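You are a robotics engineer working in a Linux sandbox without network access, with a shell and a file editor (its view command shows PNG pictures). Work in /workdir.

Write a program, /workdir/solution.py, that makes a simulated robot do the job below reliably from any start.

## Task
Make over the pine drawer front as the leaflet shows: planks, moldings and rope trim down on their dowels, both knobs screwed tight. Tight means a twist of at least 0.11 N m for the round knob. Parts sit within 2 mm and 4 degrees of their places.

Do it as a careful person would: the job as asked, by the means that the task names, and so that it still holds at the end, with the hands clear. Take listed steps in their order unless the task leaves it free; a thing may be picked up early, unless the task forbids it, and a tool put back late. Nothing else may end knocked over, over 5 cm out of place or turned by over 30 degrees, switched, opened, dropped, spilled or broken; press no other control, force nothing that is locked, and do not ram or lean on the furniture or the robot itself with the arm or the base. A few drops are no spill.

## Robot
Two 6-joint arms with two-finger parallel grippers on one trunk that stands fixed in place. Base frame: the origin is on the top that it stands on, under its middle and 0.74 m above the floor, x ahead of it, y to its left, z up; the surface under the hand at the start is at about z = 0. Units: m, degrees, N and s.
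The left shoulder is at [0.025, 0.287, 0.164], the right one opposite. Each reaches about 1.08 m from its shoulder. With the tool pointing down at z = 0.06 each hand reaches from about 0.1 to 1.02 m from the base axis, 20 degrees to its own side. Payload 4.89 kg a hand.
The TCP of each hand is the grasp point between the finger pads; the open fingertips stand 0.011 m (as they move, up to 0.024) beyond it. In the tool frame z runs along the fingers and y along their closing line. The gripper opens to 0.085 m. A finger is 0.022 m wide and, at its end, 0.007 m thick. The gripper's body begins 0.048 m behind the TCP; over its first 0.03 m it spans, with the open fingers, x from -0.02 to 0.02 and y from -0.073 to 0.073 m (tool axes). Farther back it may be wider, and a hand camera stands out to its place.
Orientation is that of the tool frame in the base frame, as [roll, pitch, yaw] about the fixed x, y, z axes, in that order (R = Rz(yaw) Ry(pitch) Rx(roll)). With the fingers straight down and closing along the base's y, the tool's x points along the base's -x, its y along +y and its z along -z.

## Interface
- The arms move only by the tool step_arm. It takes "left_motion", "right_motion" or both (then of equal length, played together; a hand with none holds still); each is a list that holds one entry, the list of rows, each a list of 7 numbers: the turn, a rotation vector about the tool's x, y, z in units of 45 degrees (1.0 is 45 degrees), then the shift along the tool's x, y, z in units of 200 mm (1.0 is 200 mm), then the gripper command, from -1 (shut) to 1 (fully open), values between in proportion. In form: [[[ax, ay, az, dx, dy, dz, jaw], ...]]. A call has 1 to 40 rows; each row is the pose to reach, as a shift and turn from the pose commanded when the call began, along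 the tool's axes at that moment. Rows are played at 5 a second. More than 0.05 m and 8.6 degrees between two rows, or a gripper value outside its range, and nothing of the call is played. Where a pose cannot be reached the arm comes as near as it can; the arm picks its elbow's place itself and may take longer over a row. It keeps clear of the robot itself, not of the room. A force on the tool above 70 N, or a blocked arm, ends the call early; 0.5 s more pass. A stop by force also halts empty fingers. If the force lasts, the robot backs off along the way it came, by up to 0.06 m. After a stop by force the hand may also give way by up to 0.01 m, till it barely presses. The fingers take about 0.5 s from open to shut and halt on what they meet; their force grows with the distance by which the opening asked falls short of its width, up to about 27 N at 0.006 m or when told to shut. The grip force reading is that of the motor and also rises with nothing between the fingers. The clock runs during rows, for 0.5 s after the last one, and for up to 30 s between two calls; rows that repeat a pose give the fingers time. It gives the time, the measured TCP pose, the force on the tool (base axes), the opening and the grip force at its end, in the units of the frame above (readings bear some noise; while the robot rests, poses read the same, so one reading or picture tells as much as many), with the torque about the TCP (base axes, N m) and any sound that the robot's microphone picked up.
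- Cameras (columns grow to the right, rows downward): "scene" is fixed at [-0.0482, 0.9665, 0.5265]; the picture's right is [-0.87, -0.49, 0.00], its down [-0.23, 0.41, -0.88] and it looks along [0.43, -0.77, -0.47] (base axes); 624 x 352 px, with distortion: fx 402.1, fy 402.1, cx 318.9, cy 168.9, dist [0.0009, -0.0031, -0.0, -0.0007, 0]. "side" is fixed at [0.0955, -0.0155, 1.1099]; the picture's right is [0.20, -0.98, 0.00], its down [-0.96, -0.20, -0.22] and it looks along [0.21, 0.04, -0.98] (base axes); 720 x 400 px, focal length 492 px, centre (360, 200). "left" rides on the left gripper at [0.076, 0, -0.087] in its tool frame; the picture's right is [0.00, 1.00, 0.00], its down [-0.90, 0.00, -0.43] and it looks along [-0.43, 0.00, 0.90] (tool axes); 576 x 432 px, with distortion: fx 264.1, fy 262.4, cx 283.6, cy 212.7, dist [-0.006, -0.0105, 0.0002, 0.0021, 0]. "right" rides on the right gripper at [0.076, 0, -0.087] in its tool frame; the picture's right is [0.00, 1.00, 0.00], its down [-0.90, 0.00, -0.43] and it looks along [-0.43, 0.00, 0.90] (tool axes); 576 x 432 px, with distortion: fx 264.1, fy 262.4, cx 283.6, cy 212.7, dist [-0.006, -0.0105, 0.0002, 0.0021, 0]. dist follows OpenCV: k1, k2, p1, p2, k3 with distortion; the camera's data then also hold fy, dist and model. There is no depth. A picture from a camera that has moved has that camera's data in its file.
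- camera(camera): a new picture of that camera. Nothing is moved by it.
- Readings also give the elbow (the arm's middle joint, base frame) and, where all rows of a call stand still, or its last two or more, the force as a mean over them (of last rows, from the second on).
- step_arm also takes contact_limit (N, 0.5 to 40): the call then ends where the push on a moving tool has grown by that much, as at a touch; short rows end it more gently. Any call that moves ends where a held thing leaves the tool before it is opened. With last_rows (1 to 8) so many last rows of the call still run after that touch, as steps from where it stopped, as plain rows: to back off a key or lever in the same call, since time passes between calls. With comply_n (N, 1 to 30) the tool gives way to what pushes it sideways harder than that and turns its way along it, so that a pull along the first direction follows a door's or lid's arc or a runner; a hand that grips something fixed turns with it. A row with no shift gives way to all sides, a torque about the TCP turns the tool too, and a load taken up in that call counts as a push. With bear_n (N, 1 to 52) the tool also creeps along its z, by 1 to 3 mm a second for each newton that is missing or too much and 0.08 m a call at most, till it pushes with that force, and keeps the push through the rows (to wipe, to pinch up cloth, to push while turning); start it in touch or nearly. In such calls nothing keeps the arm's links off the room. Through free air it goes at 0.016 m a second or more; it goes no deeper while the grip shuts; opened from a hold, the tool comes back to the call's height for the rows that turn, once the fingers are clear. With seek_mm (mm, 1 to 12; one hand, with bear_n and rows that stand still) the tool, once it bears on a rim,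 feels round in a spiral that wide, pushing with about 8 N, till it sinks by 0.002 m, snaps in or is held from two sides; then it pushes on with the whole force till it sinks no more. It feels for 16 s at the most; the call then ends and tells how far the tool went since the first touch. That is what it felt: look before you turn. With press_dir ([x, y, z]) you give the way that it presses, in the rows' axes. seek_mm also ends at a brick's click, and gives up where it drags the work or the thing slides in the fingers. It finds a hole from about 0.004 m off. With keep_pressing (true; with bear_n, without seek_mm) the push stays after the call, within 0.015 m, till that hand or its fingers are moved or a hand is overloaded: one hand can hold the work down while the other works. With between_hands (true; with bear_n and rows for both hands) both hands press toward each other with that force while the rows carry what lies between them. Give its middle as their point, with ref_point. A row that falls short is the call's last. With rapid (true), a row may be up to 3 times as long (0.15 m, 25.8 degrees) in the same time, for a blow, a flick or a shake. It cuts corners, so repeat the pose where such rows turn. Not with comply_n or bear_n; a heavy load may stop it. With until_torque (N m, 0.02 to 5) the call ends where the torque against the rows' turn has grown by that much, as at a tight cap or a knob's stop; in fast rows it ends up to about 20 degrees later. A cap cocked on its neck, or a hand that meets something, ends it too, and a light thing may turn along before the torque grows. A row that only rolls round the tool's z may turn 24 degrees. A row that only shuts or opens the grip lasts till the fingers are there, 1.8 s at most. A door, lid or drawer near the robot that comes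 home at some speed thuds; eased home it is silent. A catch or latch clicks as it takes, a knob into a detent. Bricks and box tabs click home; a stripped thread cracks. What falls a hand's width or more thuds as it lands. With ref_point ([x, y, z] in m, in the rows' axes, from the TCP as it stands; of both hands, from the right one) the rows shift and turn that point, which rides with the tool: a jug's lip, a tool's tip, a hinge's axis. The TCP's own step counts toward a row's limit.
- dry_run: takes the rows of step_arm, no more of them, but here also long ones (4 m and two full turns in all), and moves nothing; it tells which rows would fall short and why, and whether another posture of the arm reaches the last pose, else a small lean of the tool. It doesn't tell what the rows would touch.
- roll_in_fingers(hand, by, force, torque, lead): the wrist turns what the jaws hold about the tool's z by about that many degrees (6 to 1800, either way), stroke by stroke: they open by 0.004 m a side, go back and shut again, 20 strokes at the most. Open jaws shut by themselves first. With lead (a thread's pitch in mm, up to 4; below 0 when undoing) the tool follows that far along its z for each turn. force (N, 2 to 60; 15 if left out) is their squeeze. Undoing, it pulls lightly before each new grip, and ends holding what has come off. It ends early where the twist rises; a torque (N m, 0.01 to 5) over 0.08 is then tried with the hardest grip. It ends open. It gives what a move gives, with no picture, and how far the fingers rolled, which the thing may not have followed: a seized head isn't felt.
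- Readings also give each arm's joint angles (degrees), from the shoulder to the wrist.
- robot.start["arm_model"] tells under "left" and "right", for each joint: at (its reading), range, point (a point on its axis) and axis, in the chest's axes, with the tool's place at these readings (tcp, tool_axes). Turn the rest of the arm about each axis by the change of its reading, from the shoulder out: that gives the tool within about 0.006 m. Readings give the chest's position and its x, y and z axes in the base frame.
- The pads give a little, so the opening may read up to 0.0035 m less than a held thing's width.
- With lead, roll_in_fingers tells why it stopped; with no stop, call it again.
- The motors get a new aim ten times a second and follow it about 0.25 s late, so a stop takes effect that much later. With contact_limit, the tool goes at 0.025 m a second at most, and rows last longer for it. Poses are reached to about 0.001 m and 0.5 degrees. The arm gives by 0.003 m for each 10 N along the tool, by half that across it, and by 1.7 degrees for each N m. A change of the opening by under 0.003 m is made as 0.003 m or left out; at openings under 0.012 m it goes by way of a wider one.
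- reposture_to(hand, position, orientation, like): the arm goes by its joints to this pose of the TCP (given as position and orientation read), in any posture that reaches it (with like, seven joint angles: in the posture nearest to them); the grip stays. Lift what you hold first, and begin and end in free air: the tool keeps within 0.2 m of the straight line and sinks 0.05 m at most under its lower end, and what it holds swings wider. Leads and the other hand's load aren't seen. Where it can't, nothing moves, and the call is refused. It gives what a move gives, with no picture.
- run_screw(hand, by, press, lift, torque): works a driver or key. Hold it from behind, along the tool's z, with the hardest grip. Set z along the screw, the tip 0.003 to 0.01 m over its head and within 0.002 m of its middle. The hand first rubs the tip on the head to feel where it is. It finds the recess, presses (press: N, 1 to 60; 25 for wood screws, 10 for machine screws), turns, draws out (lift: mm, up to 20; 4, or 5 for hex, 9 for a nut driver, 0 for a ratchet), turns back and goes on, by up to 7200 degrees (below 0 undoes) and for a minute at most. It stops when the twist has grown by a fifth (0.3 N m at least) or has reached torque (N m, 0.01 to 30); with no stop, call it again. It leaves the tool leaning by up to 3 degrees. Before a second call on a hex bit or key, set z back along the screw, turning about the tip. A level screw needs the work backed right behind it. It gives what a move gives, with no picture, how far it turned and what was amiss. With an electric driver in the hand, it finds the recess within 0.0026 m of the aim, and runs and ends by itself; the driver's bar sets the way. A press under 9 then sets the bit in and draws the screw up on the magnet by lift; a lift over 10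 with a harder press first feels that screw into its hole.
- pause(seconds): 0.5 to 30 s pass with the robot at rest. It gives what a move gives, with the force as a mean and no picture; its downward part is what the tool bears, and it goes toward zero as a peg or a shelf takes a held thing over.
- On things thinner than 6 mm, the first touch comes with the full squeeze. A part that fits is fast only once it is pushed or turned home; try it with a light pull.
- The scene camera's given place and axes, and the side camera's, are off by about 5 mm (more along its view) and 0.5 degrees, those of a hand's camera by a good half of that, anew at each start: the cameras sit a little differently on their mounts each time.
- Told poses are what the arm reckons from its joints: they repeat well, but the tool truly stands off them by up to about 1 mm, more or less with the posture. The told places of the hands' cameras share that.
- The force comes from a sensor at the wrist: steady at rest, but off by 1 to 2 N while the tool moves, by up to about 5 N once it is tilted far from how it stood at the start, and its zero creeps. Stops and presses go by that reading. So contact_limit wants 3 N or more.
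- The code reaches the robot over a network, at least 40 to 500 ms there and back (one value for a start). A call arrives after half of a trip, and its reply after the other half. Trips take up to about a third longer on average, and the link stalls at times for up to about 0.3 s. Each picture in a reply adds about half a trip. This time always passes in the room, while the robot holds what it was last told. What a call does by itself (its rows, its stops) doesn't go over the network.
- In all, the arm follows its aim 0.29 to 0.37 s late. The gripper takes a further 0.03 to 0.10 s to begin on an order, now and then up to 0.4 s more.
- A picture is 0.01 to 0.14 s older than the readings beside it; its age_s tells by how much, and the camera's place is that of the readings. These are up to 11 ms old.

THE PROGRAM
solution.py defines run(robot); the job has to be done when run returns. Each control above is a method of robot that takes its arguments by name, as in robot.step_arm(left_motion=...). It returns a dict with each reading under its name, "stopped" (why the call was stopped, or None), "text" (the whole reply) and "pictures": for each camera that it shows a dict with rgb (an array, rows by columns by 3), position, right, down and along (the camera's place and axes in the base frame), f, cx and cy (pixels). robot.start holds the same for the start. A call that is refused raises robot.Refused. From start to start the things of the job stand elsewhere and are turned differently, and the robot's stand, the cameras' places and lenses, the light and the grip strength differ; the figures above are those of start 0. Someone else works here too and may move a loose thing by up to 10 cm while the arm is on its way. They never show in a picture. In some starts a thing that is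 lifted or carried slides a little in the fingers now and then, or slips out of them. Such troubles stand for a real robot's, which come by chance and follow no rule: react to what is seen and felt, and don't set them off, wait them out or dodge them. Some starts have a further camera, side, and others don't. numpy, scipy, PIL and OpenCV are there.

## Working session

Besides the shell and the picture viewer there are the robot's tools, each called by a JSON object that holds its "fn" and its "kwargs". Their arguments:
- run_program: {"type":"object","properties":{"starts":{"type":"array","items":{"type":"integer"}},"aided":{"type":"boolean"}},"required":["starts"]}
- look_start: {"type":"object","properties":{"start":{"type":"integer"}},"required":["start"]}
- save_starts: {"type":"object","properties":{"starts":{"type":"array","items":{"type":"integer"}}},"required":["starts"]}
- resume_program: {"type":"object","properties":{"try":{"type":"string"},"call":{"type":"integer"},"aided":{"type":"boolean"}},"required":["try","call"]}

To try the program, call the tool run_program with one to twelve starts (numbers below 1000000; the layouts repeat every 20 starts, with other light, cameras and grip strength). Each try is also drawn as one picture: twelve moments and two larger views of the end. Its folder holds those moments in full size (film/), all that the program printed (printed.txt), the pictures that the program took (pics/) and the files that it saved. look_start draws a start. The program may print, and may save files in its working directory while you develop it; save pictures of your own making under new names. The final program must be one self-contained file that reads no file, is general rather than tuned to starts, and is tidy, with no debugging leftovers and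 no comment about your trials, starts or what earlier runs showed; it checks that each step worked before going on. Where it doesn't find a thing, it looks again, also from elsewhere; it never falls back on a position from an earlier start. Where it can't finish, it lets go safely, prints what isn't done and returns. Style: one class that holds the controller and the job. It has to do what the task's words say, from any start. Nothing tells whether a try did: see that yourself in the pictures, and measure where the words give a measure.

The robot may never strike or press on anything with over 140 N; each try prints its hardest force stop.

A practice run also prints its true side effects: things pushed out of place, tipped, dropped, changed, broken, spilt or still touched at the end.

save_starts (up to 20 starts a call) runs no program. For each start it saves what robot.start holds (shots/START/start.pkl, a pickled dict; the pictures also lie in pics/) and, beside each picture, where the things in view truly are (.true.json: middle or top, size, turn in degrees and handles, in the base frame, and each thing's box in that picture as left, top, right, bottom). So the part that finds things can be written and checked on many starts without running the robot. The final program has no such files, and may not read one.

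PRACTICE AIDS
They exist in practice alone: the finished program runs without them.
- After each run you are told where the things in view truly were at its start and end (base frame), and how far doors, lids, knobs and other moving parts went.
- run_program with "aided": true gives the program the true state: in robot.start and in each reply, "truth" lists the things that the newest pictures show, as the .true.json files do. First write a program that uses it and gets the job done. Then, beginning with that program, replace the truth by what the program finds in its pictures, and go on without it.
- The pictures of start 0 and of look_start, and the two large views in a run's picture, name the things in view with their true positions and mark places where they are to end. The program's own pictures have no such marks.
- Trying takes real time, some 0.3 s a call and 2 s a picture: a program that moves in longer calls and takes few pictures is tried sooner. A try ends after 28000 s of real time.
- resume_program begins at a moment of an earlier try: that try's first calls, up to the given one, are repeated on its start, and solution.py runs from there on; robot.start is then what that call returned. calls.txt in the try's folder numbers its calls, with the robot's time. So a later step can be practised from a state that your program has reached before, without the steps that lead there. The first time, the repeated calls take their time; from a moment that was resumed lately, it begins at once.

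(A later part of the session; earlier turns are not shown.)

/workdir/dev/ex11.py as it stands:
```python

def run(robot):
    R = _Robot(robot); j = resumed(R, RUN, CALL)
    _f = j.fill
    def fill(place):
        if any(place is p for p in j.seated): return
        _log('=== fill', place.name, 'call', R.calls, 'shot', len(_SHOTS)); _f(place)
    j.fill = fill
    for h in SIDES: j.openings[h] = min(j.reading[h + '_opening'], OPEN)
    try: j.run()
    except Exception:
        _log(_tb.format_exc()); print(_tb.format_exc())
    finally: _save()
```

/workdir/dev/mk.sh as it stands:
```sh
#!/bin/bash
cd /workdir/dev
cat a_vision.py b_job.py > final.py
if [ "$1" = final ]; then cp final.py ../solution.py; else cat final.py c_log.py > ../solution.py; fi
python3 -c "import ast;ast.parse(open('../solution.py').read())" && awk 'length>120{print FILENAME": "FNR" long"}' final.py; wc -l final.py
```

```bash
cd /workdir/dev; sed -n 960,1339p ../solution.py
```

```text
        raise RuntimeError(f'no {name} is found')

    # ------------------------------------------------------------ picking up

    def knob_grip(self, part):
        """Where to grip a knob's head, the width there, and how far short of that the hand may stop."""
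        head, axis = backed(part.pose, 0.026)[:3], matrix(part.pose)[:3, 2]
        if axis[2] > 0.8:
            def room(yaw):
                return min(self.room_at(shifted(np.r_[head, 0, 0, yaw], y=side * 0.034)) for side in (-1, 1))
            pose = facing(self.hand, np.r_[head, 0, 0, max(range(0, 180, 15), key=room)], either_way=True)
        else:   # leaning toward the head, the hand has less far to swing to stand the knob up
            yaw = math.degrees(math.atan2(-axis[1], -axis[0])) if axis[2] > -0.9 else 0
            pose = facing(self.hand, np.r_[head, 0, 0, yaw])
            wrist = shifted(pose, -0.14)
            pose[4] = -30 * (wrist[0] < self.middle[0] + LEAFLET and self.can_go(wrist))
        return backed(pose, fingertip(part.kind.width) - 0.006), part.kind.width, 0.005

    def bar_grip(self, part, goal, along):
        """Where to grip a bar, so that the wrist can turn it to the goal; else as knob_grip."""
        kind = part.kind
        pose = facing(self.hand, middle_of(kind, part.pose) * [1, 1, 1, 0, 1, 1], either_way=True)
        if kind.mitred and part.flat:
            def strain(grip):
                return max(abs(wrap(each[5] + grip[5] - part.pose[5] - heading(self.hand, each)))
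                           for each in (part.pose, goal))
            pose = min(pose, end_for_end(pose), key=strain)
        pose = compose(pose, [along * (kind.length - 2 * kind.mitred * kind.width), 0, 0, 0, 0, 0])
        corners = np.vstack(bodies_at(kind, relative(pose, part.pose)))
        low, high = corners.min(0), corners.max(0)
        width, tips = max(high[1] - low[1], kind.width), low[2] + (kind.grip if part.flat else 0.002)
        if self.relaid % 2 and not part.flat:   # still askew: it may be the upper of two that were moved as one
            tips = max(tips, -0.002)
        for place in self.seated:   # the fingers stay above a seated part that lies between them
            seat = self.seated_at(place)
            if gap(seat, place.kind.length, place.kind.width, pose) < width / 2 + 0.002 and not part.flat:
                tips = max(tips, seat[2] + place.kind.height + 0.002 - pose[2])
        grip = compose(pose, [0, (low[1] + high[1]) / 2, tips + fingertip(width), 0, 0, 0])
        return facing(self.hand, grip), width, high[2] - 0.004 - tips

    def grips(self, part, goal):
        """The grips to try in turn: how far to open beyond the part's width, and the rest as knob_grip."""
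        if not part.kind.span:
            return [(spare, *self.knob_grip(part)) for spare in (0.012, 0.005)]
        middles, ends = [[grip for grip in (self.bar_grip(part, goal, along) for along in choice)
                          if self.can_go(grip[0])] for choice in ((0, 0.07, -0.07), (0.42, -0.42))]
        return [(spare, *grip) for grip in middles[:1] for spare in (0.012, 0.005)] + [(0.012, *grip) for grip in ends]

    def straddle(self, part, goal):
        """Gets the open fingers down on both sides of a part; tells whether by the usual grip."""
        for spare, pose, width, slack in self.grips(part, goal)[self.missed:]:
            self.travel(backed(pose, 0.045), opening=width + spare)
            probe = backed(pose, fingertip(width + spare) - fingertip(width))   # as deep as the shut fingers go
            self.touch(probe, step=0.005)
            short = relative(probe, self.where())[2]
            if short < slack:
                self.settle(backed(pose, max(short - 0.0005, 0)))
                self.check_unmoved(part)
                return math.dist(pose[:2], part.pose[:2]) < 0.03 and short < 0.003
            self.move(backed(self.aim, 0.005))
            self.check_unmoved(part)
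        self.shove(part)
        raise RuntimeError(f'the fingers had no room beside the {part.name}')

    def check_unmoved(self, part):
        """A last look before the fingers shut. A place that was measured twice alike is trusted."""
        if not part.flat or math.dist(self.doubted, part.pose[:2]) < 0.002:
            return
        spread = (0, 0.004, 0, 0, 0, 2) if part.kind.span else (0.004, 0.004, 0, 0, 0, 0)
        fit = fit_pose([self.look()], part.pose, part.kind.bodies, spread, (16, 8, 4, 2))
        swing = math.radians(fit.change[5]) * part.kind.length / 2
        if fit.share < 0.4 or np.abs([*fit.change[:2], swing]).max() > 0.0015:
            self.doubted = part.pose[:2]
            raise RuntimeError(f'the {part.name} has moved')

    def shove(self, part):
        """Pushes a part lengthwise with the shut fingers, if it can away from the middle of the drawer front."""
        self.missed = 0
        middle = level(middle_of(part.kind, part.pose))
        x, y = np.sign(relative(middle, self.front)[:2])
        if not self.can_go(shifted(middle, x * (part.kind.length / 2 + 0.02), z=0.02)):
            x = -x
        corners = np.vstack(bodies_at(part.kind, relative(middle, part.pose)))
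        end = corners[corners[:, 0] * x > 0]
        start = shifted(middle, x * (np.abs(end[:, 0]).max() + 0.018), -y * 0.008, end[:, 2].min() + 0.004)
        finish = shifted(start, -x * 0.075)
        start, finish = [backed(facing(self.hand, np.r_[each[:5], start[5]], True), fingertip(0))
                         for each in (start, finish)]
        if not self.can_go(start):
            return
        self.travel(shifted(start, z=0.045), opening=0)
        height = self.touch(start, step=0.005) + 0.002
        self.move(at_height(start, height))
        self.touch(np.r_[finish[:2], height, start[3:]], force=3.5, step=0.005)
        self.move(shifted(self.aim, z=0.03))

    def pick(self, part, goal):
        """Takes a part and lifts it; tells whether it is held as it has to be for fitting."""
        usual = self.straddle(part, goal)
        self.missed += 1
        self.move(opening=0 if part.kind.span else part.kind.width - 0.003, rest=4)
        self.note_grasp(part, part.pose, part.otherwise)
        if self.gape() < (0.007 if part.kind.span else part.kind.width - 0.0022):
            self.let_go()
            raise RuntimeError(f'the {part.name} is not gripped well')
        if self.move(shifted(self.aim, z=0.012), step=0.003, rest=0, contact_limit=6):
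            self.let_go()
            raise RuntimeError(f'the {part.name} is stuck')
        height = max(CARRY, self.load_corners(self.aim)[:, 2].min() + 0.02)
        self.move(self.carrying(self.aim, height), step=0.02, rest=2)
        if np.sort(np.vstack(bodies_at(part.kind, part.pose))[:, 2])[3] < BOARD_TOP + 0.004:   # nothing lay under it
            self.bare |= gap(middle_of(part.kind, part.pose), part.kind.length, part.kind.width, GRID) < 0.006
        self.missed = 0
        return usual and part.flat and matrix(part.held)[2, 2] > 0.9 and self.misfit(part.held) < 0.002

    def note_grasp(self, part, *poses):
        """Notes how a part sits in the fingers, which square it up; their gape tells which of the poses it had."""
        def squared(pose):
            middle = relative(self.where(), middle_of(part.kind, pose)) * [1, 0, 1, 1, 1, 1]
            axis = matrix(middle)[:3, 2]
            lean = math.degrees(math.atan2(axis[0], axis[2])) * (not part.flat)
            middle[3:] = 90 * np.round(middle[3:] / 90) if part.kind.span else (0, lean, 0)
            return backed(middle, -part.kind.height / 2)
        self.load = part
        part.held = min(map(squared, poses), key=self.misfit)

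    def misfit(self, held):
        """How far the fingers' gape is from the width of the load, if it were held like this."""
        return abs(self.gape() + 0.0003 - np.ptp(np.vstack(bodies_at(self.load.kind, held))[:, 1]))

    def load_corners(self, pose):
        """Corners of the load, with the hand at this pose."""
        return np.vstack(bodies_at(self.load.kind, compose(pose, self.load.held)))

    def carrying(self, pose, height=CARRY):
        """This pose of the hand, raised or lowered till the load's lowest corner is at this height."""
        return shifted(pose, z=height - self.load_corners(pose)[:, 2].min())

    def holding(self, pose):
        """The hand's pose that puts its load at this pose."""
        hand = pose_of(matrix(pose) @ np.linalg.inv(matrix(self.load.held)))
        if not self.load.kind.mitred and abs(wrap(hand[5] - heading(self.hand, pose))) > 90:
            hand = pose_of(matrix(end_for_end(pose)) @ np.linalg.inv(matrix(self.load.held)))
        return facing(self.hand, hand)

    def let_go(self):
        self.move(opening=min(max(self.gape(), 0.006) + 0.009, OPEN), rest=3)
        self.load = None
        self.move(backed(self.aim, 0.03))

    # ------------------------------------------------------------ righting a part

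    def hand_over(self):
        """Passes the bar to the other hand, which takes it by its other two faces: a quarter turn toward upright."""
        part, side = self.load, SIDES[self.hand]
        corners = self.load_corners(np.zeros(6))
        width, height = np.ptp(corners, axis=0)[1:]
        meeting = np.r_[self.middle, CLEAR, 0, 0, 25 * side]
        giving = backed(shifted(meeting, roll=-45 * side), -corners[:, 2].min() - height / 2)
        taking = backed(shifted(meeting, -0.05, roll=45 * side),
                        fingertip(height) + max(0.005 - width / 2, width / 2 - 0.014))

        def uprightness(pose):
            return round(matrix(relative(taking, compose(pose, part.held)))[2, 2])
        giving = facing(self.hand, max(giving, end_for_end(giving), key=uprightness))
        self.bring(level(giving))
        self.move(giving)
        bar = compose(self.where(), part.held)
        self.change_hands()
        taken = self.attempt(lambda: self.take_over(taking, height), 'handing over')
        if taken:
            self.note_grasp(part, bar)
            self.change_hands()
        try:
            self.move(opening=self.gape() + 0.016 if taken else OPEN, rest=3)
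            self.move(backed(self.aim, 0.1))
            self.travel(PARKED[self.hand])
        finally:
            self.change_hands()
        self.move(level(self.aim), rest=2)
        if not taken:
            raise RuntimeError(f'the {part.name} was not handed over')

    def take_over(self, pose, width):
        self.move(backed(pose, 0.08), opening=width + 0.02)
        if self.move(pose, step=0.005, contact_limit=5):
            raise RuntimeError('a finger met the part')
        self.move(opening=0, rest=4)
        if abs(self.gape() - width) > 0.004:
            raise RuntimeError('the part is not between the fingers')

    def turn_upright(self):
        """Hands a bar that is held by its middle to and fro till its underside is down."""
        if self.load.kind.span and abs(self.load.held[0]) < 0.01:
            for _ in range(2):
                if matrix(self.load.held)[2, 2] < 0.5 and self.misfit(self.load.held) < 0.002:
                    self.hand_over()

    def lay_aside(self):
        """Lays the load down on a free spot; the hand leans to stand a knob up."""
        part, side = self.load, SIDES[self.hand]
        lean = 0 if part.kind.span else float(np.clip(-part.held[4], -LEAN, LEAN))
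        near = self.middle + [0, side * 0.26] if abs(lean) > 15 else self.aim

        def laying(spot):
            spot = facing(self.hand, spot, either_way=True)
            if abs(lean) > 15:
                spot[5] = heading(self.hand, spot) - 90 * side * np.sign(lean)
            pose = self.carrying(shifted(spot, pitch=lean), BOARD_TOP)
            return np.r_[pose[:2] + spot[:2] - middle_of(part.kind, compose(pose, part.held))[:2], pose[2:]]
        self.bare &= self.off_front(GRID) > 0
        spots = filter(self.can_go, free_spots(self.bare, self.board, part.kind, near))
        pose = next(filter(self.can_go, map(laying, spots)))
        self.bring(self.carrying(level(pose), CARRY + 0.02))
        self.move(self.carrying(pose))
        self.touch(self.carrying(pose, BOARD_TOP - 0.01), force=4, step=0.004)
        self.let_go()

    # ------------------------------------------------------------ fitting a part

    def lower_onto_pins(self, place, goal, entry):
        """Lowers the load till it is less than entry above its seat, feeling round for the holes if need be."""
        tips = max(FACE + place.pin[2][1] - place.pose[2], entry - 0.0015)
        outward = np.r_[matrix(self.front)[:3, :3] @ place.outward, 0, 0, 0]
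        for x, y in PROBES:
            pose = shifted(goal, x, y)
            self.move(at_height(self.aim, max(self.aim[2], goal[2] + tips + 0.011)))
            self.settle(shifted(pose, z=tips + 0.011) + 0.003 * outward)
            if self.touch(shifted(pose, z=tips + 0.0015), shifted(pose, z=-0.002)) < goal[2] + entry:
                return
            if place.kind.span and self.touch(shifted(pose, z=-0.003), force=12) < goal[2] + entry:
                return
        raise RuntimeError(f'the {place.name} does not go onto its pins')

    def viewpoint(self, place, pose):
        """This pose of the hand, moved to where its camera sees the place's pins and the drawer front's end."""
        aside = (place.kind.width / 2 + 0.022) * (1 if place.name == 'rope trim' else -1)
        extent = FRONT.width if place.outward[0] else FRONT.length
        return shifted(pose, 0.1 - extent / 2) + np.r_[matrix(self.front)[:3, :3] @ place.outward * aside, 0, 0, 0]

    def check_level(self):
        """A bar that droops, or hangs to one side of the fingers, cannot be set on its pins."""
        fit = fit_pose([self.look()], compose(self.where(), self.load.held), self.load.kind.bodies,
                       (0, 0.001, 0.002, 0, 4, 1))
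        if abs(fit.change[4]) > 3.5:
            raise RuntimeError(f'the {self.load.name} hangs askew')

    def set_bar(self, place):
        """Sets the bar in the hand on its pins, and lets go."""
        self.check_level()
        self.bring(self.viewpoint(place, self.carrying(self.holding(self.seated_at(place)))))
        self.measure_front([self.look()], hiders=[self.load_corners(self.where())])
        goal = self.holding(self.seated_at(place))
        self.move(at_height(goal, self.aim[2]))
        self.lower_onto_pins(place, goal, place.kind.entry)
        self.let_go()

    def set_knob(self, place):
        """Stands the knob in the hand on its stud; gives the hand's pose there."""
        stud = np.r_[self.seated_at(place)[:5], heading(self.hand, self.seated_at(place))]
        self.bring(shifted(self.holding(stud), 0.04, z=0.045))
        self.move(shifted(self.holding(stud), 0.04, z=0.02), rest=2)
        view = self.look()
        pixel, match = find_pin(view, matrix(at_height(stud, BOARD_TOP + FACE)), STUD, 6)
        if match < 0.6:
            raise RuntimeError('the stud is not where it was')
        stud[:2] = on_plane(view, pixel, BOARD_TOP + FACE + STUD[2][1])[:2]
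        goal = self.holding(stud)
        beside = goal + np.r_[matrix(self.front)[:3, 0] * 0.025, 0, 0, 0]
        self.move(at_height(beside, self.aim[2]), shifted(beside, z=0.008))
        height = self.touch(shifted(beside, z=-0.009))
        if height < goal[2] - 0.007:
            raise RuntimeError('the knob has slid in the fingers')
        self.lower_onto_pins(place, at_height(goal, height), 0.0071)
        return at_height(goal, self.aim[2])

    def screw_tight(self, place, pose):
        """Screws the knob under the hand home, and lets go."""
        knob = place.kind
        self.load, self.openings[self.hand] = None, knob.width + 0.014
        for _ in range(7):
            self.reading = self.robot.roll_in_fingers(hand=self.hand, by=720, force=20, torque=TIGHT, lead=1.0)
            self.aim = self.where()
            if self.reading['stopped']:
                break
            self.settle(at_height(pose, self.seated_at(place)[2] + knob.grip + fingertip(knob.width)))
        tight = 'torque asked for' in (self.reading['stopped'] or '')
        self.move(shifted(self.aim, z=0.04))
        if not tight:
            raise RuntimeError('the knob did not come tight')

    def press_home(self, place):
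        """Presses on a part with the shut fingers, and checks that its top is where it belongs."""
        top = shifted(facing(self.hand, self.seated_at(place), either_way=True), z=place.kind.height + fingertip(0))
        reach = place.kind.span + 0.035 * (place.name == 'drilled plank')
        self.travel(shifted(top, -reach, z=0.035), opening=0)
        for _ in range(2):
            heights = []
            for x in sorted({-reach, reach}):
                self.move(at_height(self.aim, top[2] + 0.035), shifted(top, x, z=0.035), shifted(top, x, z=0.02))
                heights.append(self.touch(shifted(top, x, z=-0.007), force=12 if reach else 5) - top[2])
            if np.abs(heights).max() < 0.0018:
                return self.move(shifted(self.aim, z=0.03))
        self.move(shifted(self.aim, z=0.03))
        raise RuntimeError(f'the {place.name} is not down')

    # ------------------------------------------------------------ the job

    def fetch_and_fit(self, place):
        part, goal = self.find(place.name), self.seated_at(place)
        miss = relative(goal, part.pose)
        if not part.kind.span and np.hypot(*miss[:2]) < 0.004 and matrix(miss)[2, 2] > 0.9:
            pose = self.knob_grip(SimpleNamespace(kind=part.kind, pose=shifted(goal, z=0.003)))[0]
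            self.travel(pose, opening=part.kind.width + 0.012)
            self.screw_tight(place, pose)
        elif not self.pick(part, goal):
            self.relaid += 1
            self.turn_upright()
            raise RuntimeError(f'the {place.name} lay askew and is laid flat first')
        elif part.kind.span:
            self.set_bar(place)
        else:
            self.screw_tight(place, self.set_knob(place))
        self.relaid = 0
        self.press_home(place)

    def fill(self, place):
        """Gets a part into this place and checks it. A bar that already lies there may only need pressing."""
        if self.loose is None:
            self.survey()
        goal = self.seated_at(place)
        there = place.kind.span and any(place.name in each.names and math.dist(each.pose[:2], goal[:2]) < 0.008
                                        for each in self.loose)
        if not (there and self.attempt(lambda: self.press_home(place), place.name)):
            self.fetch_and_fit(place)
        self.seated.append(place)
        above = shifted(facing(self.hand, at_height(self.front, CLEAR), either_way=True), -0.06)
        if not self.attempt(lambda: self.measure_front([self.look(above)]), place.name):
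            self.loose = None

    def attempt(self, step, name):
        """Tells whether a step passed its checks."""
        try:
            step()
        except (RuntimeError, self.robot.Refused) as trouble:
            print(f'{name}: {trouble}')
            return False
        return True

    def recover(self):
        """Frees the hands and raises them; the board is then charted anew."""
        self.loose = None
        if self.load and self.gape() > 0.007 and 'left the tool' not in (self.reading['stopped'] or ''):
            self.attempt(self.lay_aside, 'laying aside')
        for _ in SIDES:
            self.attempt(self.withdraw, 'withdrawing')
            self.change_hands()

    def withdraw(self):
        if self.load or self.gape() > self.openings[self.hand] + 0.0015:
            self.let_go()
        if math.dist(self.aim[:3], PARKED[self.hand][:3]) > 0.02:
            self.travel(PARKED[self.hand])

    def run(self):
        self.recover()
        for place in PLACES:
            for _ in range(ATTEMPTS):
                if self.attempt(lambda: self.fill(place), place.name):
                    break
                self.recover()
            else:
                break
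        self.attempt(self.withdraw, 'withdrawing')
        left = [place.name for place in PLACES[len(self.seated):]]
        print('Not done: ' + ', '.join(left) if left else 'The drawer front is made over.')


def run(robot):
    Makeover(robot).run()
```

```bash
cd /workdir; ls runs | tail -8; ls runs/028_start94 | head; grep -n -i -B12 -A6 "not where it was" runs/028_start94/log.txt | cut -c1-200 | head -60; cat runs/028_start94/printed.txt | tail -20
```

```text
025_start45
025_start49
025_start50
025_start56
026_start47
026_start74
027_start94
028_start94
calls.txt
film
film.png
ids.pkl
log.txt
pics
printed.txt
shots.pkl
solution.py
345-[1724]   held [-0.1, 0.0, -42.9, 0.0, -0.0, 0.0] 0.036
346-[1728] > set_knob knob call 892
347-[1736]   touch above end 8.8 stopped [305.6, -33.2, 81.7, -0.0, 0.0, 43.2] off [0.3, 0.3] [0.3, -0.9, 0.7] 0.036
348-[1747]   touch above end 7.8 stopped [305.5, -8.8, 87.5, 0.0, 0.0, 42.7] off [0.1, -0.3] [0.4, -0.9, 0.7] 0.036
349-[1747] > screw_tight knob  call 904
350-[1747]   roll 905 None 720.0 [0.305, -0.0091, 0.0861] 0.0536 []
351-[1806]   roll 911 None 720.0 [0.3048, -0.0094, 0.0797] 0.0525 []
352-[1868]   roll 917 None 720.0 [0.3034, -0.0098, 0.0796] 0.0536 []
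353-[1929]   roll 923 the twist at the wrist rose to the torque asked for 8.0 [0.3052, -0.0089, 0.0827] 0.0536 []
354-[1944] > press_home knob call 924
355-[1951]   touch above end 7.1 stopped [306.0, -8.1, 97.9, -0.0, -0.1, 90.1] off [0.3, 0.4] [0.2, -0.3, 0.9] 0.0
356-[1954]   fit [186] chg [-0.0, -1.6, 0.0, 0.0, 0.0, -0.6] doubt [3.0, 0.5, 0.0] share 1.00 ends 0.00 pins 0 bias 0.03
357:[1954]   !! measure_front the drawer front is not where it was
dark plank: the dark plank lay askew and is laid flat first
long molding: the fingers had no room beside the long molding
long molding: the fingers had no room beside the long molding
long molding: the long molding lay askew and is laid flat first
short molding: the fingers had no room beside the short molding
knob: the drawer front is not where it was
The drawer front is made over.
```

```bash
cd /workdir/dev; cat c_log.py; cat rep.sh; cat res.sh
```

```text
# ======================= development logging (not part of the final program)
import pickle as _pickle, time as _time, traceback as _tb
_L = open('log.txt', 'w'); _SHOTS = []; _J = [None]; _FITS = []; _IDS = []
def _mm(p): return np.round(np.asarray(p, float) * [1e3, 1e3, 1e3, 1, 1, 1], 1).tolist()
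def _log(*a):
    print('[%.0f]' % _J[0].reading['time'], *a, file=_L, flush=True)
def _wrap(name, after=None):
    f = getattr(Makeover, name)
    def g(self, *a, **k):
        if after is None: _log('>', name, *[getattr(x, 'name', x if isinstance(x, str) else '') for x in a], 'call', self.robot.calls)
        try: r = f(self, *a, **k)
        except RuntimeError as e:
            if not getattr(e, 'told', 0): e.told = 1; _log('  !!', name, e)
            raise
        if after: after(self, r, *a, **k)
        return r
    setattr(Makeover, name, g)
for _n in 'survey calibrate find pick check_unmoved shove check_level set_bar set_knob screw_tight press_home lay_aside hand_over take_over recover let_go'.split():
    _wrap(_n)
def _after_touch(self, r, *stops, **k):
    h = self.hand; R = self.reading
    _log('  touch', 'above end %.1f' % ((r - stops[-1][2]) * 1e3), 'stopped' if R['stopped'] else 'free', _mm(self.where()), 'off', _mm(self.where() - stops[-1])[:2], R[h + '_wrist_force'], R[h + '_opening'])
_wrap('touch', _after_touch)
_wrap('take_stock', lambda self, r, v: [_log('  stock', c.name, _mm(c.pose), '%.2f' % c.score) for c in self.loose])
_wrap('note_grasp', lambda self, r, part, *pose: _log('  held', _mm(part.held), self.gape()))
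_wrap('measure_front', lambda self, r, *a, **k: None)
def _truth(p):
    T = [t for s in _SHOTS[-6:] for t in s['truth'] or () if 'front' not in t['name']]
    if not T: return None
    t = min(T[::-1], key=lambda t: math.dist(t['centre'][:2], p[:2])); return t['name'], t['centre'], t['yaw'], t['tilt']
_id = identify
def identify(views, guess, names, known, supported):
    r = _id(views, guess, names, known, supported); t = _truth(r.pose if r else guess)
    _log('  identified', [v.n for v in views], r and (r.name, _mm(middle_of(r.kind, r.pose)), 'flat' if r.flat else 'ASKEW'), 'truth', t)
    _IDS.append(dict(views=[v.n for v in views], args=(guess, names, known, supported), truth=t, got=r and (r.name, r.pose, r.flat)))
    if r: _FITS.append(dict(views=[v.n for v in views], bodies=r.kind.bodies, pose=r.pose))
    return r
_sp = search_pose
def search_pose(views, guess, kind, known, ground):
    r = _sp(views, guess, kind, known, ground); _log('  search %.0f' % r[0], _mm(middle_of(kind, r[1]))); return r
_fit = fit_pose
def fit_pose(views, guess, bodies, spread, *a, **k):
    f = _fit(views, guess, bodies, spread, *a, **k)
    _log('  fit', [getattr(v, 'n', -1) for v in views], 'chg', _mm(f.change), 'doubt', _mm(f.doubt)[:3], 'share %.2f ends %.2f pins %d' % (f.share, f.ends, f.pins), 'bias %.2f' % getattr(f, 'bias', 0))
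    _FITS.append(dict(views=[getattr(v, 'n', -1) for v in views], guess=guess, bodies=bodies, spread=spread, a=a, k=k, pose=f.pose))
    return f
_fm = fit_mount
def fit_mount(fits, told):
    r = _fm(fits, told); _log('  mount', _mm(pose_of(np.linalg.inv(told) @ r[0])), _mm(r[1]), r[2]); return r
_look = Makeover.look
def _look2(self, *a, **k):
    v = _look(self, *a, **k); v.n = len(_SHOTS) - 1
    _SHOTS[-1].update(hand=self.hand, mount=self.mounts.get(self.hand, self.told[self.hand]), read={k: x for k, x in self.reading.items() if k not in ('pictures', 'text', 'truth')}, seated=len(self.seated), front=self.front)
    return v
Makeover.look = _look2
DROP = {}   # name -> how many test drops
class _Robot:
    def __init__(self, r):
        self.r = r; self.start = r.start; self.Refused = r.Refused; self.calls = 0; self.drop = False
        self.rng = np.random.default_rng(sum(int(p['rgb'].sum()) for p in r.start.get('pictures', {}).values()))
    def camera(self, camera):
        self.calls += 1
        o = self.r.camera(camera=camera); p = dict(o['pictures'][camera]); p['png'] = cv2.imencode('.png', p.pop('rgb'))[1]
        _SHOTS.append(dict(pic=p, truth=o.get('truth'), call=self.calls)); return o
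    def step_arm(self, **k):
        self.calls += 1
        if self.drop:
            self.drop = False; key = next(x for x in k if x.endswith('_motion')); rows = k[key][0]
            rows = rows[:self.rng.integers(2, len(rows) + 1)]; w = self.width + 0.012
            rows = rows[:-1] + [rows[-1][:6] + [2 * w / OPEN - 1]] * 3
            o = dict(self.r.step_arm(**{key: [rows]})); o['stopped'] = 'test drop: the held thing left the tool'; return o
        o = self.r.step_arm(**k)
        for l in o['text'].split('\n'):
            if any(w in l for w in ('sound', 'thud', 'click', 'crack', 'short by', 'heard')): _log('  text', self.calls, l[:200])
        return o
    def roll_in_fingers(self, **k):
        self.calls += 1
        o = self.r.roll_in_fingers(**k); h = k['hand']
        _log('  roll', self.calls, o['stopped'], o.get('fingers rolled'), o[h + '_position'], o[h + '_opening'], [l for l in o['text'].split('\n') if 'sound' in l or 'crack' in l]); return o
_bring = Makeover.bring
def _bring2(self, pose):
    import sys
    if sys._getframe(1).f_code.co_name in ('set_bar', 'set_knob'):
        key = len(self.seated)
        if DROP.get(key, 0) > self.robot.rng.random():
            DROP[key] -= 1; self.robot.drop = True; self.robot.width = self.gape()
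    return _bring(self, pose)
Makeover.bring = _bring2
def _save(): _pickle.dump((_SHOTS, _FITS), open('shots.pkl', 'wb')); _pickle.dump(_IDS, open('ids.pkl', 'wb'))
def run(robot):
    R = _Robot(robot); j = _J[0] = Makeover(R)
    _f = j.fill
    def fill(place):
        _log('=== fill', place.name, 'call', R.calls, 'shot', len(_SHOTS)); _f(place)
    j.fill = fill
    try: j.run()
    finally: _save()
def resumed(R, run, call):
    S, _ = _pickle.load(open('/workdir/runs/%s/shots.pkl' % run, 'rb'))
    S = [s for s in S if 'hand' in s]
    st = dict(R.start); st['pictures'] = {h: R.r.camera(camera=h)['pictures'][h] for h in SIDES}; R.start = st
    j = _J[0] = Makeover(R); R.calls = call + 2
    nxt = next(s for s in S if s['call'] > call); before = [s for s in S if s['call'] <= call]
    for s in before: j.mounts[s['hand']] = s['mount']
    j.front = nxt['front']; j.seated = list(PLACES[:nxt['seated']]); j.hand = before[-1]['hand']; j.aim = j.where()
    return j
#!/bin/bash
# condensed story of a run's log
grep -E "!!|identified|shove|hand_over|held|=== fill" /workdir/runs/$1/log.txt | sed -e 's/; the commanded.*//' -e 's/identified \[\([0-9]*\)[^]]*\]/id \1/' -e "s/'//g" -e 's/\.0\b//g' | grep -v "flat) truth.*, 0)$" | cut -c1-${2:-190}
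#!/bin/bash
cd /workdir/dev; ./mk.sh; cat ex11.py >> ../solution.py; echo "RUN, CALL = '$1', $2" >> ../solution.py
```

```bash
cd /workdir/dev; ./mk.sh
```

```text
1339 final.py
```

{"fn": "run_program", "kwargs": {"starts": [100,101,102,103,104,105,106,107,108,109]}}

```text
start 100: the program ran to its end; ended at 1451 s after 554 calls; force stops 0; side effects: none; picture: runs/029_start100/film.png
truly, at the start (base frame, m): pine drawer front middle [0.298, 0.073, 0.028], turned -89.0 degrees; long molding middle [0.429, 0.075, 0.018], turned -89.0 degrees; long molding middle [0.483, 0.077, 0.018], turned 91.0 degrees; short molding middle [0.298, -0.147, 0.018], turned -179.0 degrees; short molding middle [0.299, -0.203, 0.018], turned 1.0 degrees; drilled plank middle [0.345, 0.369, 0.015], turned 1.0 degrees; dark plank middle [0.346, 0.302, 0.015], turned 1.0 degrees; dark plank middle [0.356, 0.532, 0.014], turned 13.0 degrees; rope trim middle [0.371, -0.271, 0.017], turned 1.0 degrees; round knob middle [0.433, -0.145, 0.026], turned -89.0 degrees; round knob middle [0.435, -0.206, 0.026], turned -89.0 degrees; drawer front leaflet middle [0.678, 0.113, 0.133], turned -89.0 degrees; drawer front work board middle [0.363, 0.074, 0.005], turned -89.0 degrees
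truly, at the end (base frame, m): pine drawer front middle [0.296, 0.07, 0.028], turned -89.0 degrees; long molding middle [0.368, 0.072, 0.036], turned 91.0 degrees; long molding middle [0.239, 0.069, 0.036], turned -89.0 degrees; short molding middle [0.3, 0.23, 0.036], turned -179.0 degrees; short molding middle [0.306, -0.088, 0.036], turned 1.0 degrees; drilled plank middle [0.303, 0.071, 0.033], turned -89.0 degrees; dark plank middle [0.338, 0.071, 0.033], turned -89.0 degrees; dark plank middle [0.268, 0.07, 0.033], turned -89.0 degrees; rope trim middle [0.22, 0.069, 0.035], turned 91.0 degrees; round knob middle [0.302, 0.156, 0.056], turned -99.0 degrees; round knob middle [0.305, -0.014, 0.056], turned 10.0 degrees
dark plank: the dark plank lay askew and is laid flat first
The drawer front is made over.

start 101: the program ran to its end; ended at 1178 s after 512 calls; force stops 0; side effects: none; picture: runs/029_start101/film.png
truly, at the start (base frame, m): pine drawer front middle [0.297, 0.081, 0.028], turned -93.0 degrees; long molding middle [0.427, 0.074, 0.018], turned -93.0 degrees; long molding middle [0.481, 0.072, 0.018], turned 87.0 degrees; short molding middle [0.28, -0.138, 0.018], turned 177.0 degrees; short molding middle [0.277, -0.194, 0.018], turned -3.0 degrees; drilled plank middle [0.365, 0.373, 0.015], turned -3.0 degrees; dark plank middle [0.361, 0.306, 0.015], turned -3.0 degrees; dark plank middle [0.368, 0.44, 0.015], turned -3.0 degrees; rope trim middle [0.344, -0.267, 0.017], turned -3.0 degrees; round knob middle [0.415, -0.145, 0.026], turned -93.0 degrees; round knob middle [0.412, -0.207, 0.026], turned -93.0 degrees; drawer front leaflet middle [0.673, 0.071, 0.133], turned -90.0 degrees; drawer front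 work board middle [0.361, 0.078, 0.005], turned -93.0 degrees
truly, at the end (base frame, m): pine drawer front middle [0.294, 0.079, 0.028], turned -94.0 degrees; long molding middle [0.366, 0.074, 0.036], turned 86.0 degrees; long molding middle [0.239, 0.083, 0.036], turned -94.0 degrees; short molding middle [0.292, -0.08, 0.036], turned -4.0 degrees; short molding middle [0.313, 0.237, 0.036], turned 176.0 degrees; drilled plank middle [0.303, 0.078, 0.033], turned -94.0 degrees; dark plank middle [0.337, 0.076, 0.033], turned -94.0 degrees; dark plank middle [0.268, 0.081, 0.033], turned -94.0 degrees; rope trim middle [0.219, 0.084, 0.035], turned 86.0 degrees; round knob middle [0.308, 0.163, 0.056], turned -145.0 degrees; round knob middle [0.297, -0.006, 0.056], turned -73.0 degrees
The drawer front is made over.

start 102: the program ran to its end; ended at 1218 s after 554 calls; force stops 0; side effects: none; picture: runs/029_start102/film.png
truly, at the start (base frame, m): pine drawer front middle [0.307, 0.055, 0.028], turned 87.0 degrees; long molding middle [0.454, 0.1, 0.018], turned -86.0 degrees; long molding middle [0.506, 0.076, 0.018], turned 90.0 degrees; short molding middle [0.317, -0.144, 0.018], turned -180.0 degrees; short molding middle [0.317, -0.199, 0.018], turned 0.0 degrees; drilled plank middle [0.375, 0.371, 0.015], turned 0.0 degrees; dark plank middle [0.375, 0.304, 0.015], turned 0.0 degrees; dark plank middle [0.375, 0.438, 0.015], turned 0.0 degrees; rope trim middle [0.387, -0.269, 0.017], turned 0.0 degrees; round knob middle [0.452, -0.144, 0.026], turned -90.0 degrees; round knob middle [0.452, -0.206, 0.026], turned -90.0 degrees; drawer front leaflet middle [0.682, 0.076, 0.133], turned -90.0 degrees; drawer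 front work board middle [0.387, 0.076, 0.005], turned -90.0 degrees
truly, at the end (base frame, m): pine drawer front middle [0.304, 0.054, 0.028], turned 87.0 degrees; long molding middle [0.232, 0.058, 0.036], turned -93.0 degrees; long molding middle [0.36, 0.051, 0.036], turned 87.0 degrees; short molding middle [0.304, 0.213, 0.036], turned 177.0 degrees; short molding middle [0.288, -0.104, 0.036], turned -3.0 degrees; drilled plank middle [0.297, 0.054, 0.033], turned -93.0 degrees; dark plank middle [0.331, 0.052, 0.033], turned -93.0 degrees; dark plank middle [0.261, 0.056, 0.033], turned -93.0 degrees; rope trim middle [0.379, 0.05, 0.035], turned 87.0 degrees; round knob middle [0.292, -0.031, 0.056], turned 54.0 degrees; round knob middle [0.3, 0.139, 0.056], turned -52.0 degrees
long molding: the long molding has moved
knob: the drawer front is not where it was
The drawer front is made over.

start 103: the program ran to its end; ended at 1860 s after 763 calls; force stops 0; side effects: none; picture: runs/029_start103/film.png
truly, at the start (base frame, m): pine drawer front middle [0.31, 0.02, 0.028], turned -91.0 degrees; long molding middle [0.44, 0.018, 0.018], turned -91.0 degrees; long molding middle [0.507, -0.061, 0.018], turned 94.0 degrees; short molding middle [0.301, -0.2, 0.018], turned 179.0 degrees; short molding middle [0.301, -0.255, 0.018], turned -1.0 degrees; drilled plank middle [0.367, 0.314, 0.015], turned -1.0 degrees; dark plank middle [0.366, 0.247, 0.015], turned -1.0 degrees; dark plank middle [0.368, 0.381, 0.015], turned -1.0 degrees; rope trim middle [0.369, -0.326, 0.017], turned -1.0 degrees; round knob middle [0.436, -0.202, 0.026], turned -91.0 degrees; round knob middle [0.432, -0.28, 0.026], turned -20.0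 degrees; drawer front leaflet middle [0.682, 0.01, 0.133], turned -90.0 degrees; drawer front work board middle [0.375, 0.019, 0.005], turned -91.0 degrees
truly, at the end (base frame, m): pine drawer front middle [0.308, 0.018, 0.028], turned -91.0 degrees; long molding middle [0.38, 0.017, 0.036], turned 89.0 degrees; long molding middle [0.252, 0.02, 0.036], turned -91.0 degrees; short molding middle [0.312, -0.141, 0.036], turned -1.0 degrees; short molding middle [0.32, 0.177, 0.036], turned 178.0 degrees; drilled plank middle [0.316, 0.018, 0.033], turned 88.0 degrees; dark plank middle [0.351, 0.017, 0.033], turned 89.0 degrees; dark plank middle [0.281, 0.019, 0.033], turned -91.0 degrees; rope trim middle [0.232, 0.02, 0.035], turned 89.0 degrees; round knob middle [0.317, 0.103, 0.056], turned -78.0 degrees; round knob middle [0.314, -0.067, 0.056], turned -75.0 degrees
dark plank: the dark plank has moved
dark plank: stopped in row 5 (left hand): the held thing left the tool; the commanded pose is now the measured one
dark plank: the dark plank lay askew and is laid flat first
drilled plank: stopped in row 19 (left hand): the held thing left the tool; the commanded pose is now the measured one
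drilled plank: the drilled plank lay askew and is laid flat first
The drawer front is made over.

start 104: the program ran to its end; ended at 1430 s after 582 calls; force stops 0; side effects: none; picture: runs/029_start104/film.png
truly, at the start (base frame, m): pine drawer front middle [0.325, 0.022, 0.028], turned -91.0 degrees; long molding middle [0.456, 0.021, 0.018], turned -91.0 degrees; long molding middle [0.509, 0.02, 0.018], turned 89.0 degrees; short molding middle [0.318, -0.198, 0.018], turned 179.0 degrees; short molding middle [0.317, -0.253, 0.018], turned -1.0 degrees; drilled plank middle [0.382, 0.317, 0.015], turned -1.0 degrees; dark plank middle [0.381, 0.25, 0.015], turned -1.0 degrees; dark plank middle [0.382, 0.384, 0.015], turned -1.0 degrees; rope trim middle [0.386, -0.324, 0.017], turned -1.0 degrees; round knob middle [0.453, -0.199, 0.026], turned -91.0 degrees; round knob middle [0.452, -0.261, 0.026], turned -91.0 degrees; drawer front leaflet middle [0.684, 0.039, 0.133], turned -90.0 degrees; drawer front work board middle [0.39, 0.021, 0.005], turned -91.0 degrees
truly, at the end (base frame, m): pine drawer front middle [0.322, 0.02, 0.028], turned -91.0 degrees; long molding middle [0.267, 0.021, 0.036], turned -91.0 degrees; long molding middle [0.395, 0.019, 0.036], turned 89.0 degrees; short molding middle [0.333, 0.179, 0.036], turned 179.0 degrees; short molding middle [0.328, -0.139, 0.036], turned -1.0 degrees; drilled plank middle [0.331, 0.021, 0.033], turned -91.0 degrees; dark plank middle [0.296, 0.021, 0.033], turned -91.0 degrees; dark plank middle [0.365, 0.02, 0.033], turned -91.0 degrees; rope trim middle [0.247, 0.021, 0.035], turned 89.0 degrees; round knob middle [0.332, 0.105, 0.056], turned -146.0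 degrees; round knob middle [0.329, -0.065, 0.056], turned -73.0 degrees
dark plank: the dark plank has moved
The drawer front is made over.

start 105: the program ran to its end; ended at 1468 s after 586 calls; force stops 0; side effects: none; picture: runs/029_start105/film.png
truly, at the start (base frame, m): pine drawer front middle [0.303, 0.072, 0.028], turned -89.0 degrees; long molding middle [0.434, 0.076, 0.018], turned -89.0 degrees; long molding middle [0.488, 0.077, 0.018], turned 91.0 degrees; short molding middle [0.304, -0.147, 0.018], turned -179.0 degrees; short molding middle [0.306, -0.203, 0.018], turned 1.0 degrees; drilled plank middle [0.349, 0.369, 0.015], turned 1.0 degrees; dark plank middle [0.351, 0.302, 0.015], turned 1.0 degrees; dark plank middle [0.346, 0.5, 0.015], turned 160.0 degrees; rope trim middle [0.377, -0.271, 0.017], turned 1.0 degrees; round knob middle [0.439, -0.144, 0.026], turned -89.0 degrees; round knob middle [0.441, -0.206, 0.026], turned -89.0 degrees; drawer front leaflet middle [0.682, 0.076, 0.133], turned -90.0 degrees
truly, at the end (base frame, m): pine drawer front middle [0.301, 0.072, 0.028], turned -89.0 degrees; long molding middle [0.245, 0.071, 0.036], turned -89.0 degrees; long molding middle [0.374, 0.073, 0.036], turned 91.0 degrees; short molding middle [0.306, 0.231, 0.036], turned -178.0 degrees; short molding middle [0.313, -0.087, 0.036], turned 1.0 degrees; drilled plank middle [0.309, 0.072, 0.033], turned -89.0 degrees; dark plank middle [0.344, 0.073, 0.033], turned -89.0 degrees; dark plank middle [0.274, 0.071, 0.033], turned 91.0 degrees; rope trim middle [0.226, 0.07, 0.035], turned 92.0 degrees; round knob middle [0.307, 0.157, 0.056], turned -125.0 degrees; round knob middle [0.311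, -0.013, 0.056], turned -60.0 degrees
long molding: stopped in row 5 (right hand): the held thing left the tool; the commanded pose is now the measured one
knob: stopped in row 3 (right hand): the held thing left the tool; the commanded pose is now the measured one
The drawer front is made over.

start 106: the program ran to its end; ended at 1466 s after 648 calls; force stops 0; side effects: none; picture: runs/029_start106/film.png
truly, at the start (base frame, m): pine drawer front middle [0.292, 0.07, 0.028], turned -90.0 degrees; long molding middle [0.423, 0.069, 0.018], turned -90.0 degrees; long molding middle [0.476, 0.069, 0.018], turned 90.0 degrees; short molding middle [0.286, -0.15, 0.018], turned 180.0 degrees; short molding middle [0.285, -0.205, 0.018], turned 0.0 degrees; drilled plank middle [0.347, 0.365, 0.015], turned 0.0 degrees; dark plank middle [0.347, 0.298, 0.015], turned 0.0 degrees; dark plank middle [0.348, 0.432, 0.015], turned 0.0 degrees; rope trim middle [0.355, -0.275, 0.017], turned 0.0 degrees; round knob middle [0.421, -0.151, 0.026], turned -90.0 degrees; round knob middle [0.42, -0.213, 0.026], turned -90.0 degrees; drawer front leaflet middle [0.679, 0.047, 0.133], turned -89.0 degrees; drawer front work board middle [0.357, 0.07, 0.005], turned -90.0 degrees
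truly, at the end (base frame, m): pine drawer front middle [0.29, 0.068, 0.028], turned -91.0 degrees; long molding middle [0.362, 0.067, 0.036], turned 89.0 degrees; long molding middle [0.234, 0.069, 0.036], turned -91.0 degrees; short molding middle [0.3, 0.227, 0.036], turned 180.0 degrees; short molding middle [0.297, -0.091, 0.036], turned -1.0 degrees; drilled plank middle [0.299, 0.068, 0.033], turned -91.0 degrees; dark plank middle [0.333, 0.068, 0.033], turned -91.0 degrees; dark plank middle [0.263, 0.068, 0.033], turned -91.0 degrees; rope trim middle [0.215, 0.069, 0.035], turned 89.0 degrees; round knob middle [0.299, 0.153, 0.056], turned -96.0 degrees; round knob middle [0.297, -0.017, 0.056], turned -64.0 degrees
dark plank: stopped in row 12 (left hand): the held thing left the tool; the commanded pose is now the measured one
dark plank: the dark plank lay askew and is laid flat first
long molding: stopped in row 4 (right hand): the held thing left the tool; the commanded pose is now the measured one
The drawer front is made over.

start 107: the program ran to its end; ended at 1183 s after 508 calls; force stops 0; side effects: none; picture: runs/029_start107/film.png
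truly, at the start (base frame, m): pine drawer front middle [0.272, 0.076, 0.028], turned -90.0 degrees; long molding middle [0.403, 0.076, 0.018], turned -90.0 degrees; long molding middle [0.449, 0.057, 0.018], turned 93.0 degrees; short molding middle [0.267, -0.144, 0.018], turned -180.0 degrees; short molding middle [0.267, -0.199, 0.018], turned 0.0 degrees; drilled plank middle [0.325, 0.371, 0.015], turned 0.0 degrees; dark plank middle [0.325, 0.304, 0.015], turned 0.0 degrees; dark plank middle [0.325, 0.438, 0.015], turned 0.0 degrees; rope trim middle [0.337, -0.269, 0.017], turned 0.0 degrees; round knob middle [0.402, -0.144, 0.026], turned -90.0 degrees; round knob middle [0.417, -0.204, 0.026], turned -69.0 degrees; drawer front leaflet middle [0.628, 0.069, 0.133], turned -90.0 degrees; drawer front work board middle [0.337, 0.076, 0.005], turned -90.0 degrees
truly, at the end (base frame, m): pine drawer front middle [0.27, 0.075, 0.028], turned -90.0 degrees; long molding middle [0.342, 0.075, 0.036], turned 90.0 degrees; long molding middle [0.214, 0.075, 0.036], turned -90.0 degrees; short molding middle [0.277, -0.084, 0.036], turned 0.0 degrees; short molding middle [0.279, 0.234, 0.036], turned 180.0 degrees; drilled plank middle [0.278, 0.075, 0.033], turned -90.0 degrees; dark plank middle [0.314, 0.075, 0.033], turned -90.0 degrees; dark plank middle [0.243, 0.075, 0.033], turned -90.0 degrees; rope trim middle [0.195, 0.075, 0.035], turned 90.0 degrees; round knob middle [0.278, 0.16, 0.056], turned -145.0 degrees; round knob middle [0.278, -0.01, 0.056], turned -97.0 degrees
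The drawer front is made over.

start 108: the program ran to its end; ended at 1338 s after 542 calls; force stops 0; side effects: none; picture: runs/029_start108/film.png
truly, at the start (base frame, m): pine drawer front middle [0.322, 0.076, 0.028], turned -90.0 degrees; long molding middle [0.453, 0.076, 0.018], turned -90.0 degrees; long molding middle [0.506, 0.076, 0.018], turned 90.0 degrees; short molding middle [0.317, -0.144, 0.018], turned -180.0 degrees; short molding middle [0.317, -0.199, 0.018], turned 0.0 degrees; drilled plank middle [0.375, 0.371, 0.015], turned 0.0 degrees; dark plank middle [0.375, 0.304, 0.015], turned 0.0 degrees; dark plank middle [0.382, 0.474, 0.015], turned 161.0 degrees; rope trim middle [0.387, -0.269, 0.017], turned 0.0 degrees; round knob middle [0.452, -0.144, 0.026], turned -90.0 degrees; round knob middle [0.452, -0.206, 0.026], turned -90.0 degrees; drawer front leaflet middle [0.677, 0.081, 0.133], turned -89.0 degrees; drawer front work board middle [0.387, 0.076, 0.005], turned -90.0 degrees
truly, at the end (base frame, m): pine drawer front middle [0.319, 0.074, 0.028], turned -91.0 degrees; long molding middle [0.392, 0.073, 0.036], turned 90.0 degrees; long molding middle [0.263, 0.074, 0.036], turned -91.0 degrees; short molding middle [0.326, -0.086, 0.036], turned -1.0 degrees; short molding middle [0.329, 0.233, 0.036], turned 179.0 degrees; drilled plank middle [0.328, 0.073, 0.033], turned -91.0 degrees; dark plank middle [0.362, 0.073, 0.033], turned -91.0 degrees; dark plank middle [0.292, 0.073, 0.033], turned 89.0 degrees; rope trim middle [0.244, 0.074, 0.035], turned 90.0 degrees; round knob middle [0.328, 0.158, 0.056], turned -146.0 degrees; round knob middle [0.327, -0.012, 0.056], turned 67.0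 degrees
long molding: the long molding has moved
The drawer front is made over.

start 109: the program ran to its end; ended at 1421 s after 540 calls; force stops 0; side effects: none; picture: runs/029_start109/film.png
truly, at the start (base frame, m): pine drawer front middle [0.293, 0.072, 0.028], turned -91.0 degrees; long molding middle [0.424, 0.07, 0.018], turned -91.0 degrees; long molding middle [0.478, 0.07, 0.018], turned 89.0 degrees; short molding middle [0.286, -0.148, 0.018], turned 179.0 degrees; short molding middle [0.285, -0.203, 0.018], turned -1.0 degrees; drilled plank middle [0.35, 0.366, 0.015], turned -1.0 degrees; dark plank middle [0.349, 0.299, 0.015], turned -1.0 degrees; dark plank middle [0.35, 0.433, 0.015], turned -1.0 degrees; rope trim middle [0.374, -0.263, 0.017], turned 178.0 degrees; round knob middle [0.421, -0.149, 0.026], turned -91.0 degrees; round knob middle [0.42, -0.211, 0.026], turned -91.0 degrees; drawer front leaflet middle [0.667, 0.064, 0.133], turned -88.0 degrees; drawer front work board middle [0.358, 0.071, 0.005], turned -91.0 degrees
truly, at the end (base frame, m): pine drawer front middle [0.291, 0.071, 0.028], turned -91.0 degrees; long molding middle [0.235, 0.071, 0.036], turned -91.0 degrees; long molding middle [0.363, 0.069, 0.036], turned 89.0 degrees; short molding middle [0.301, 0.229, 0.036], turned 179.0 degrees; short molding middle [0.296, -0.089, 0.036], turned -1.0 degrees; drilled plank middle [0.299, 0.07, 0.033], turned -91.0 degrees; dark plank middle [0.264, 0.071, 0.033], turned -91.0 degrees; dark plank middle [0.334, 0.07, 0.033], turned -91.0 degrees; rope trim middle [0.215, 0.072, 0.035], turned -91.0 degrees; round knob middle [0.3, 0.155, 0.056], turned -8.0 degrees; round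 knob middle [0.297, -0.014, 0.056], turned -63.0 degrees
long molding: the long molding has moved
The drawer front is made over.
```

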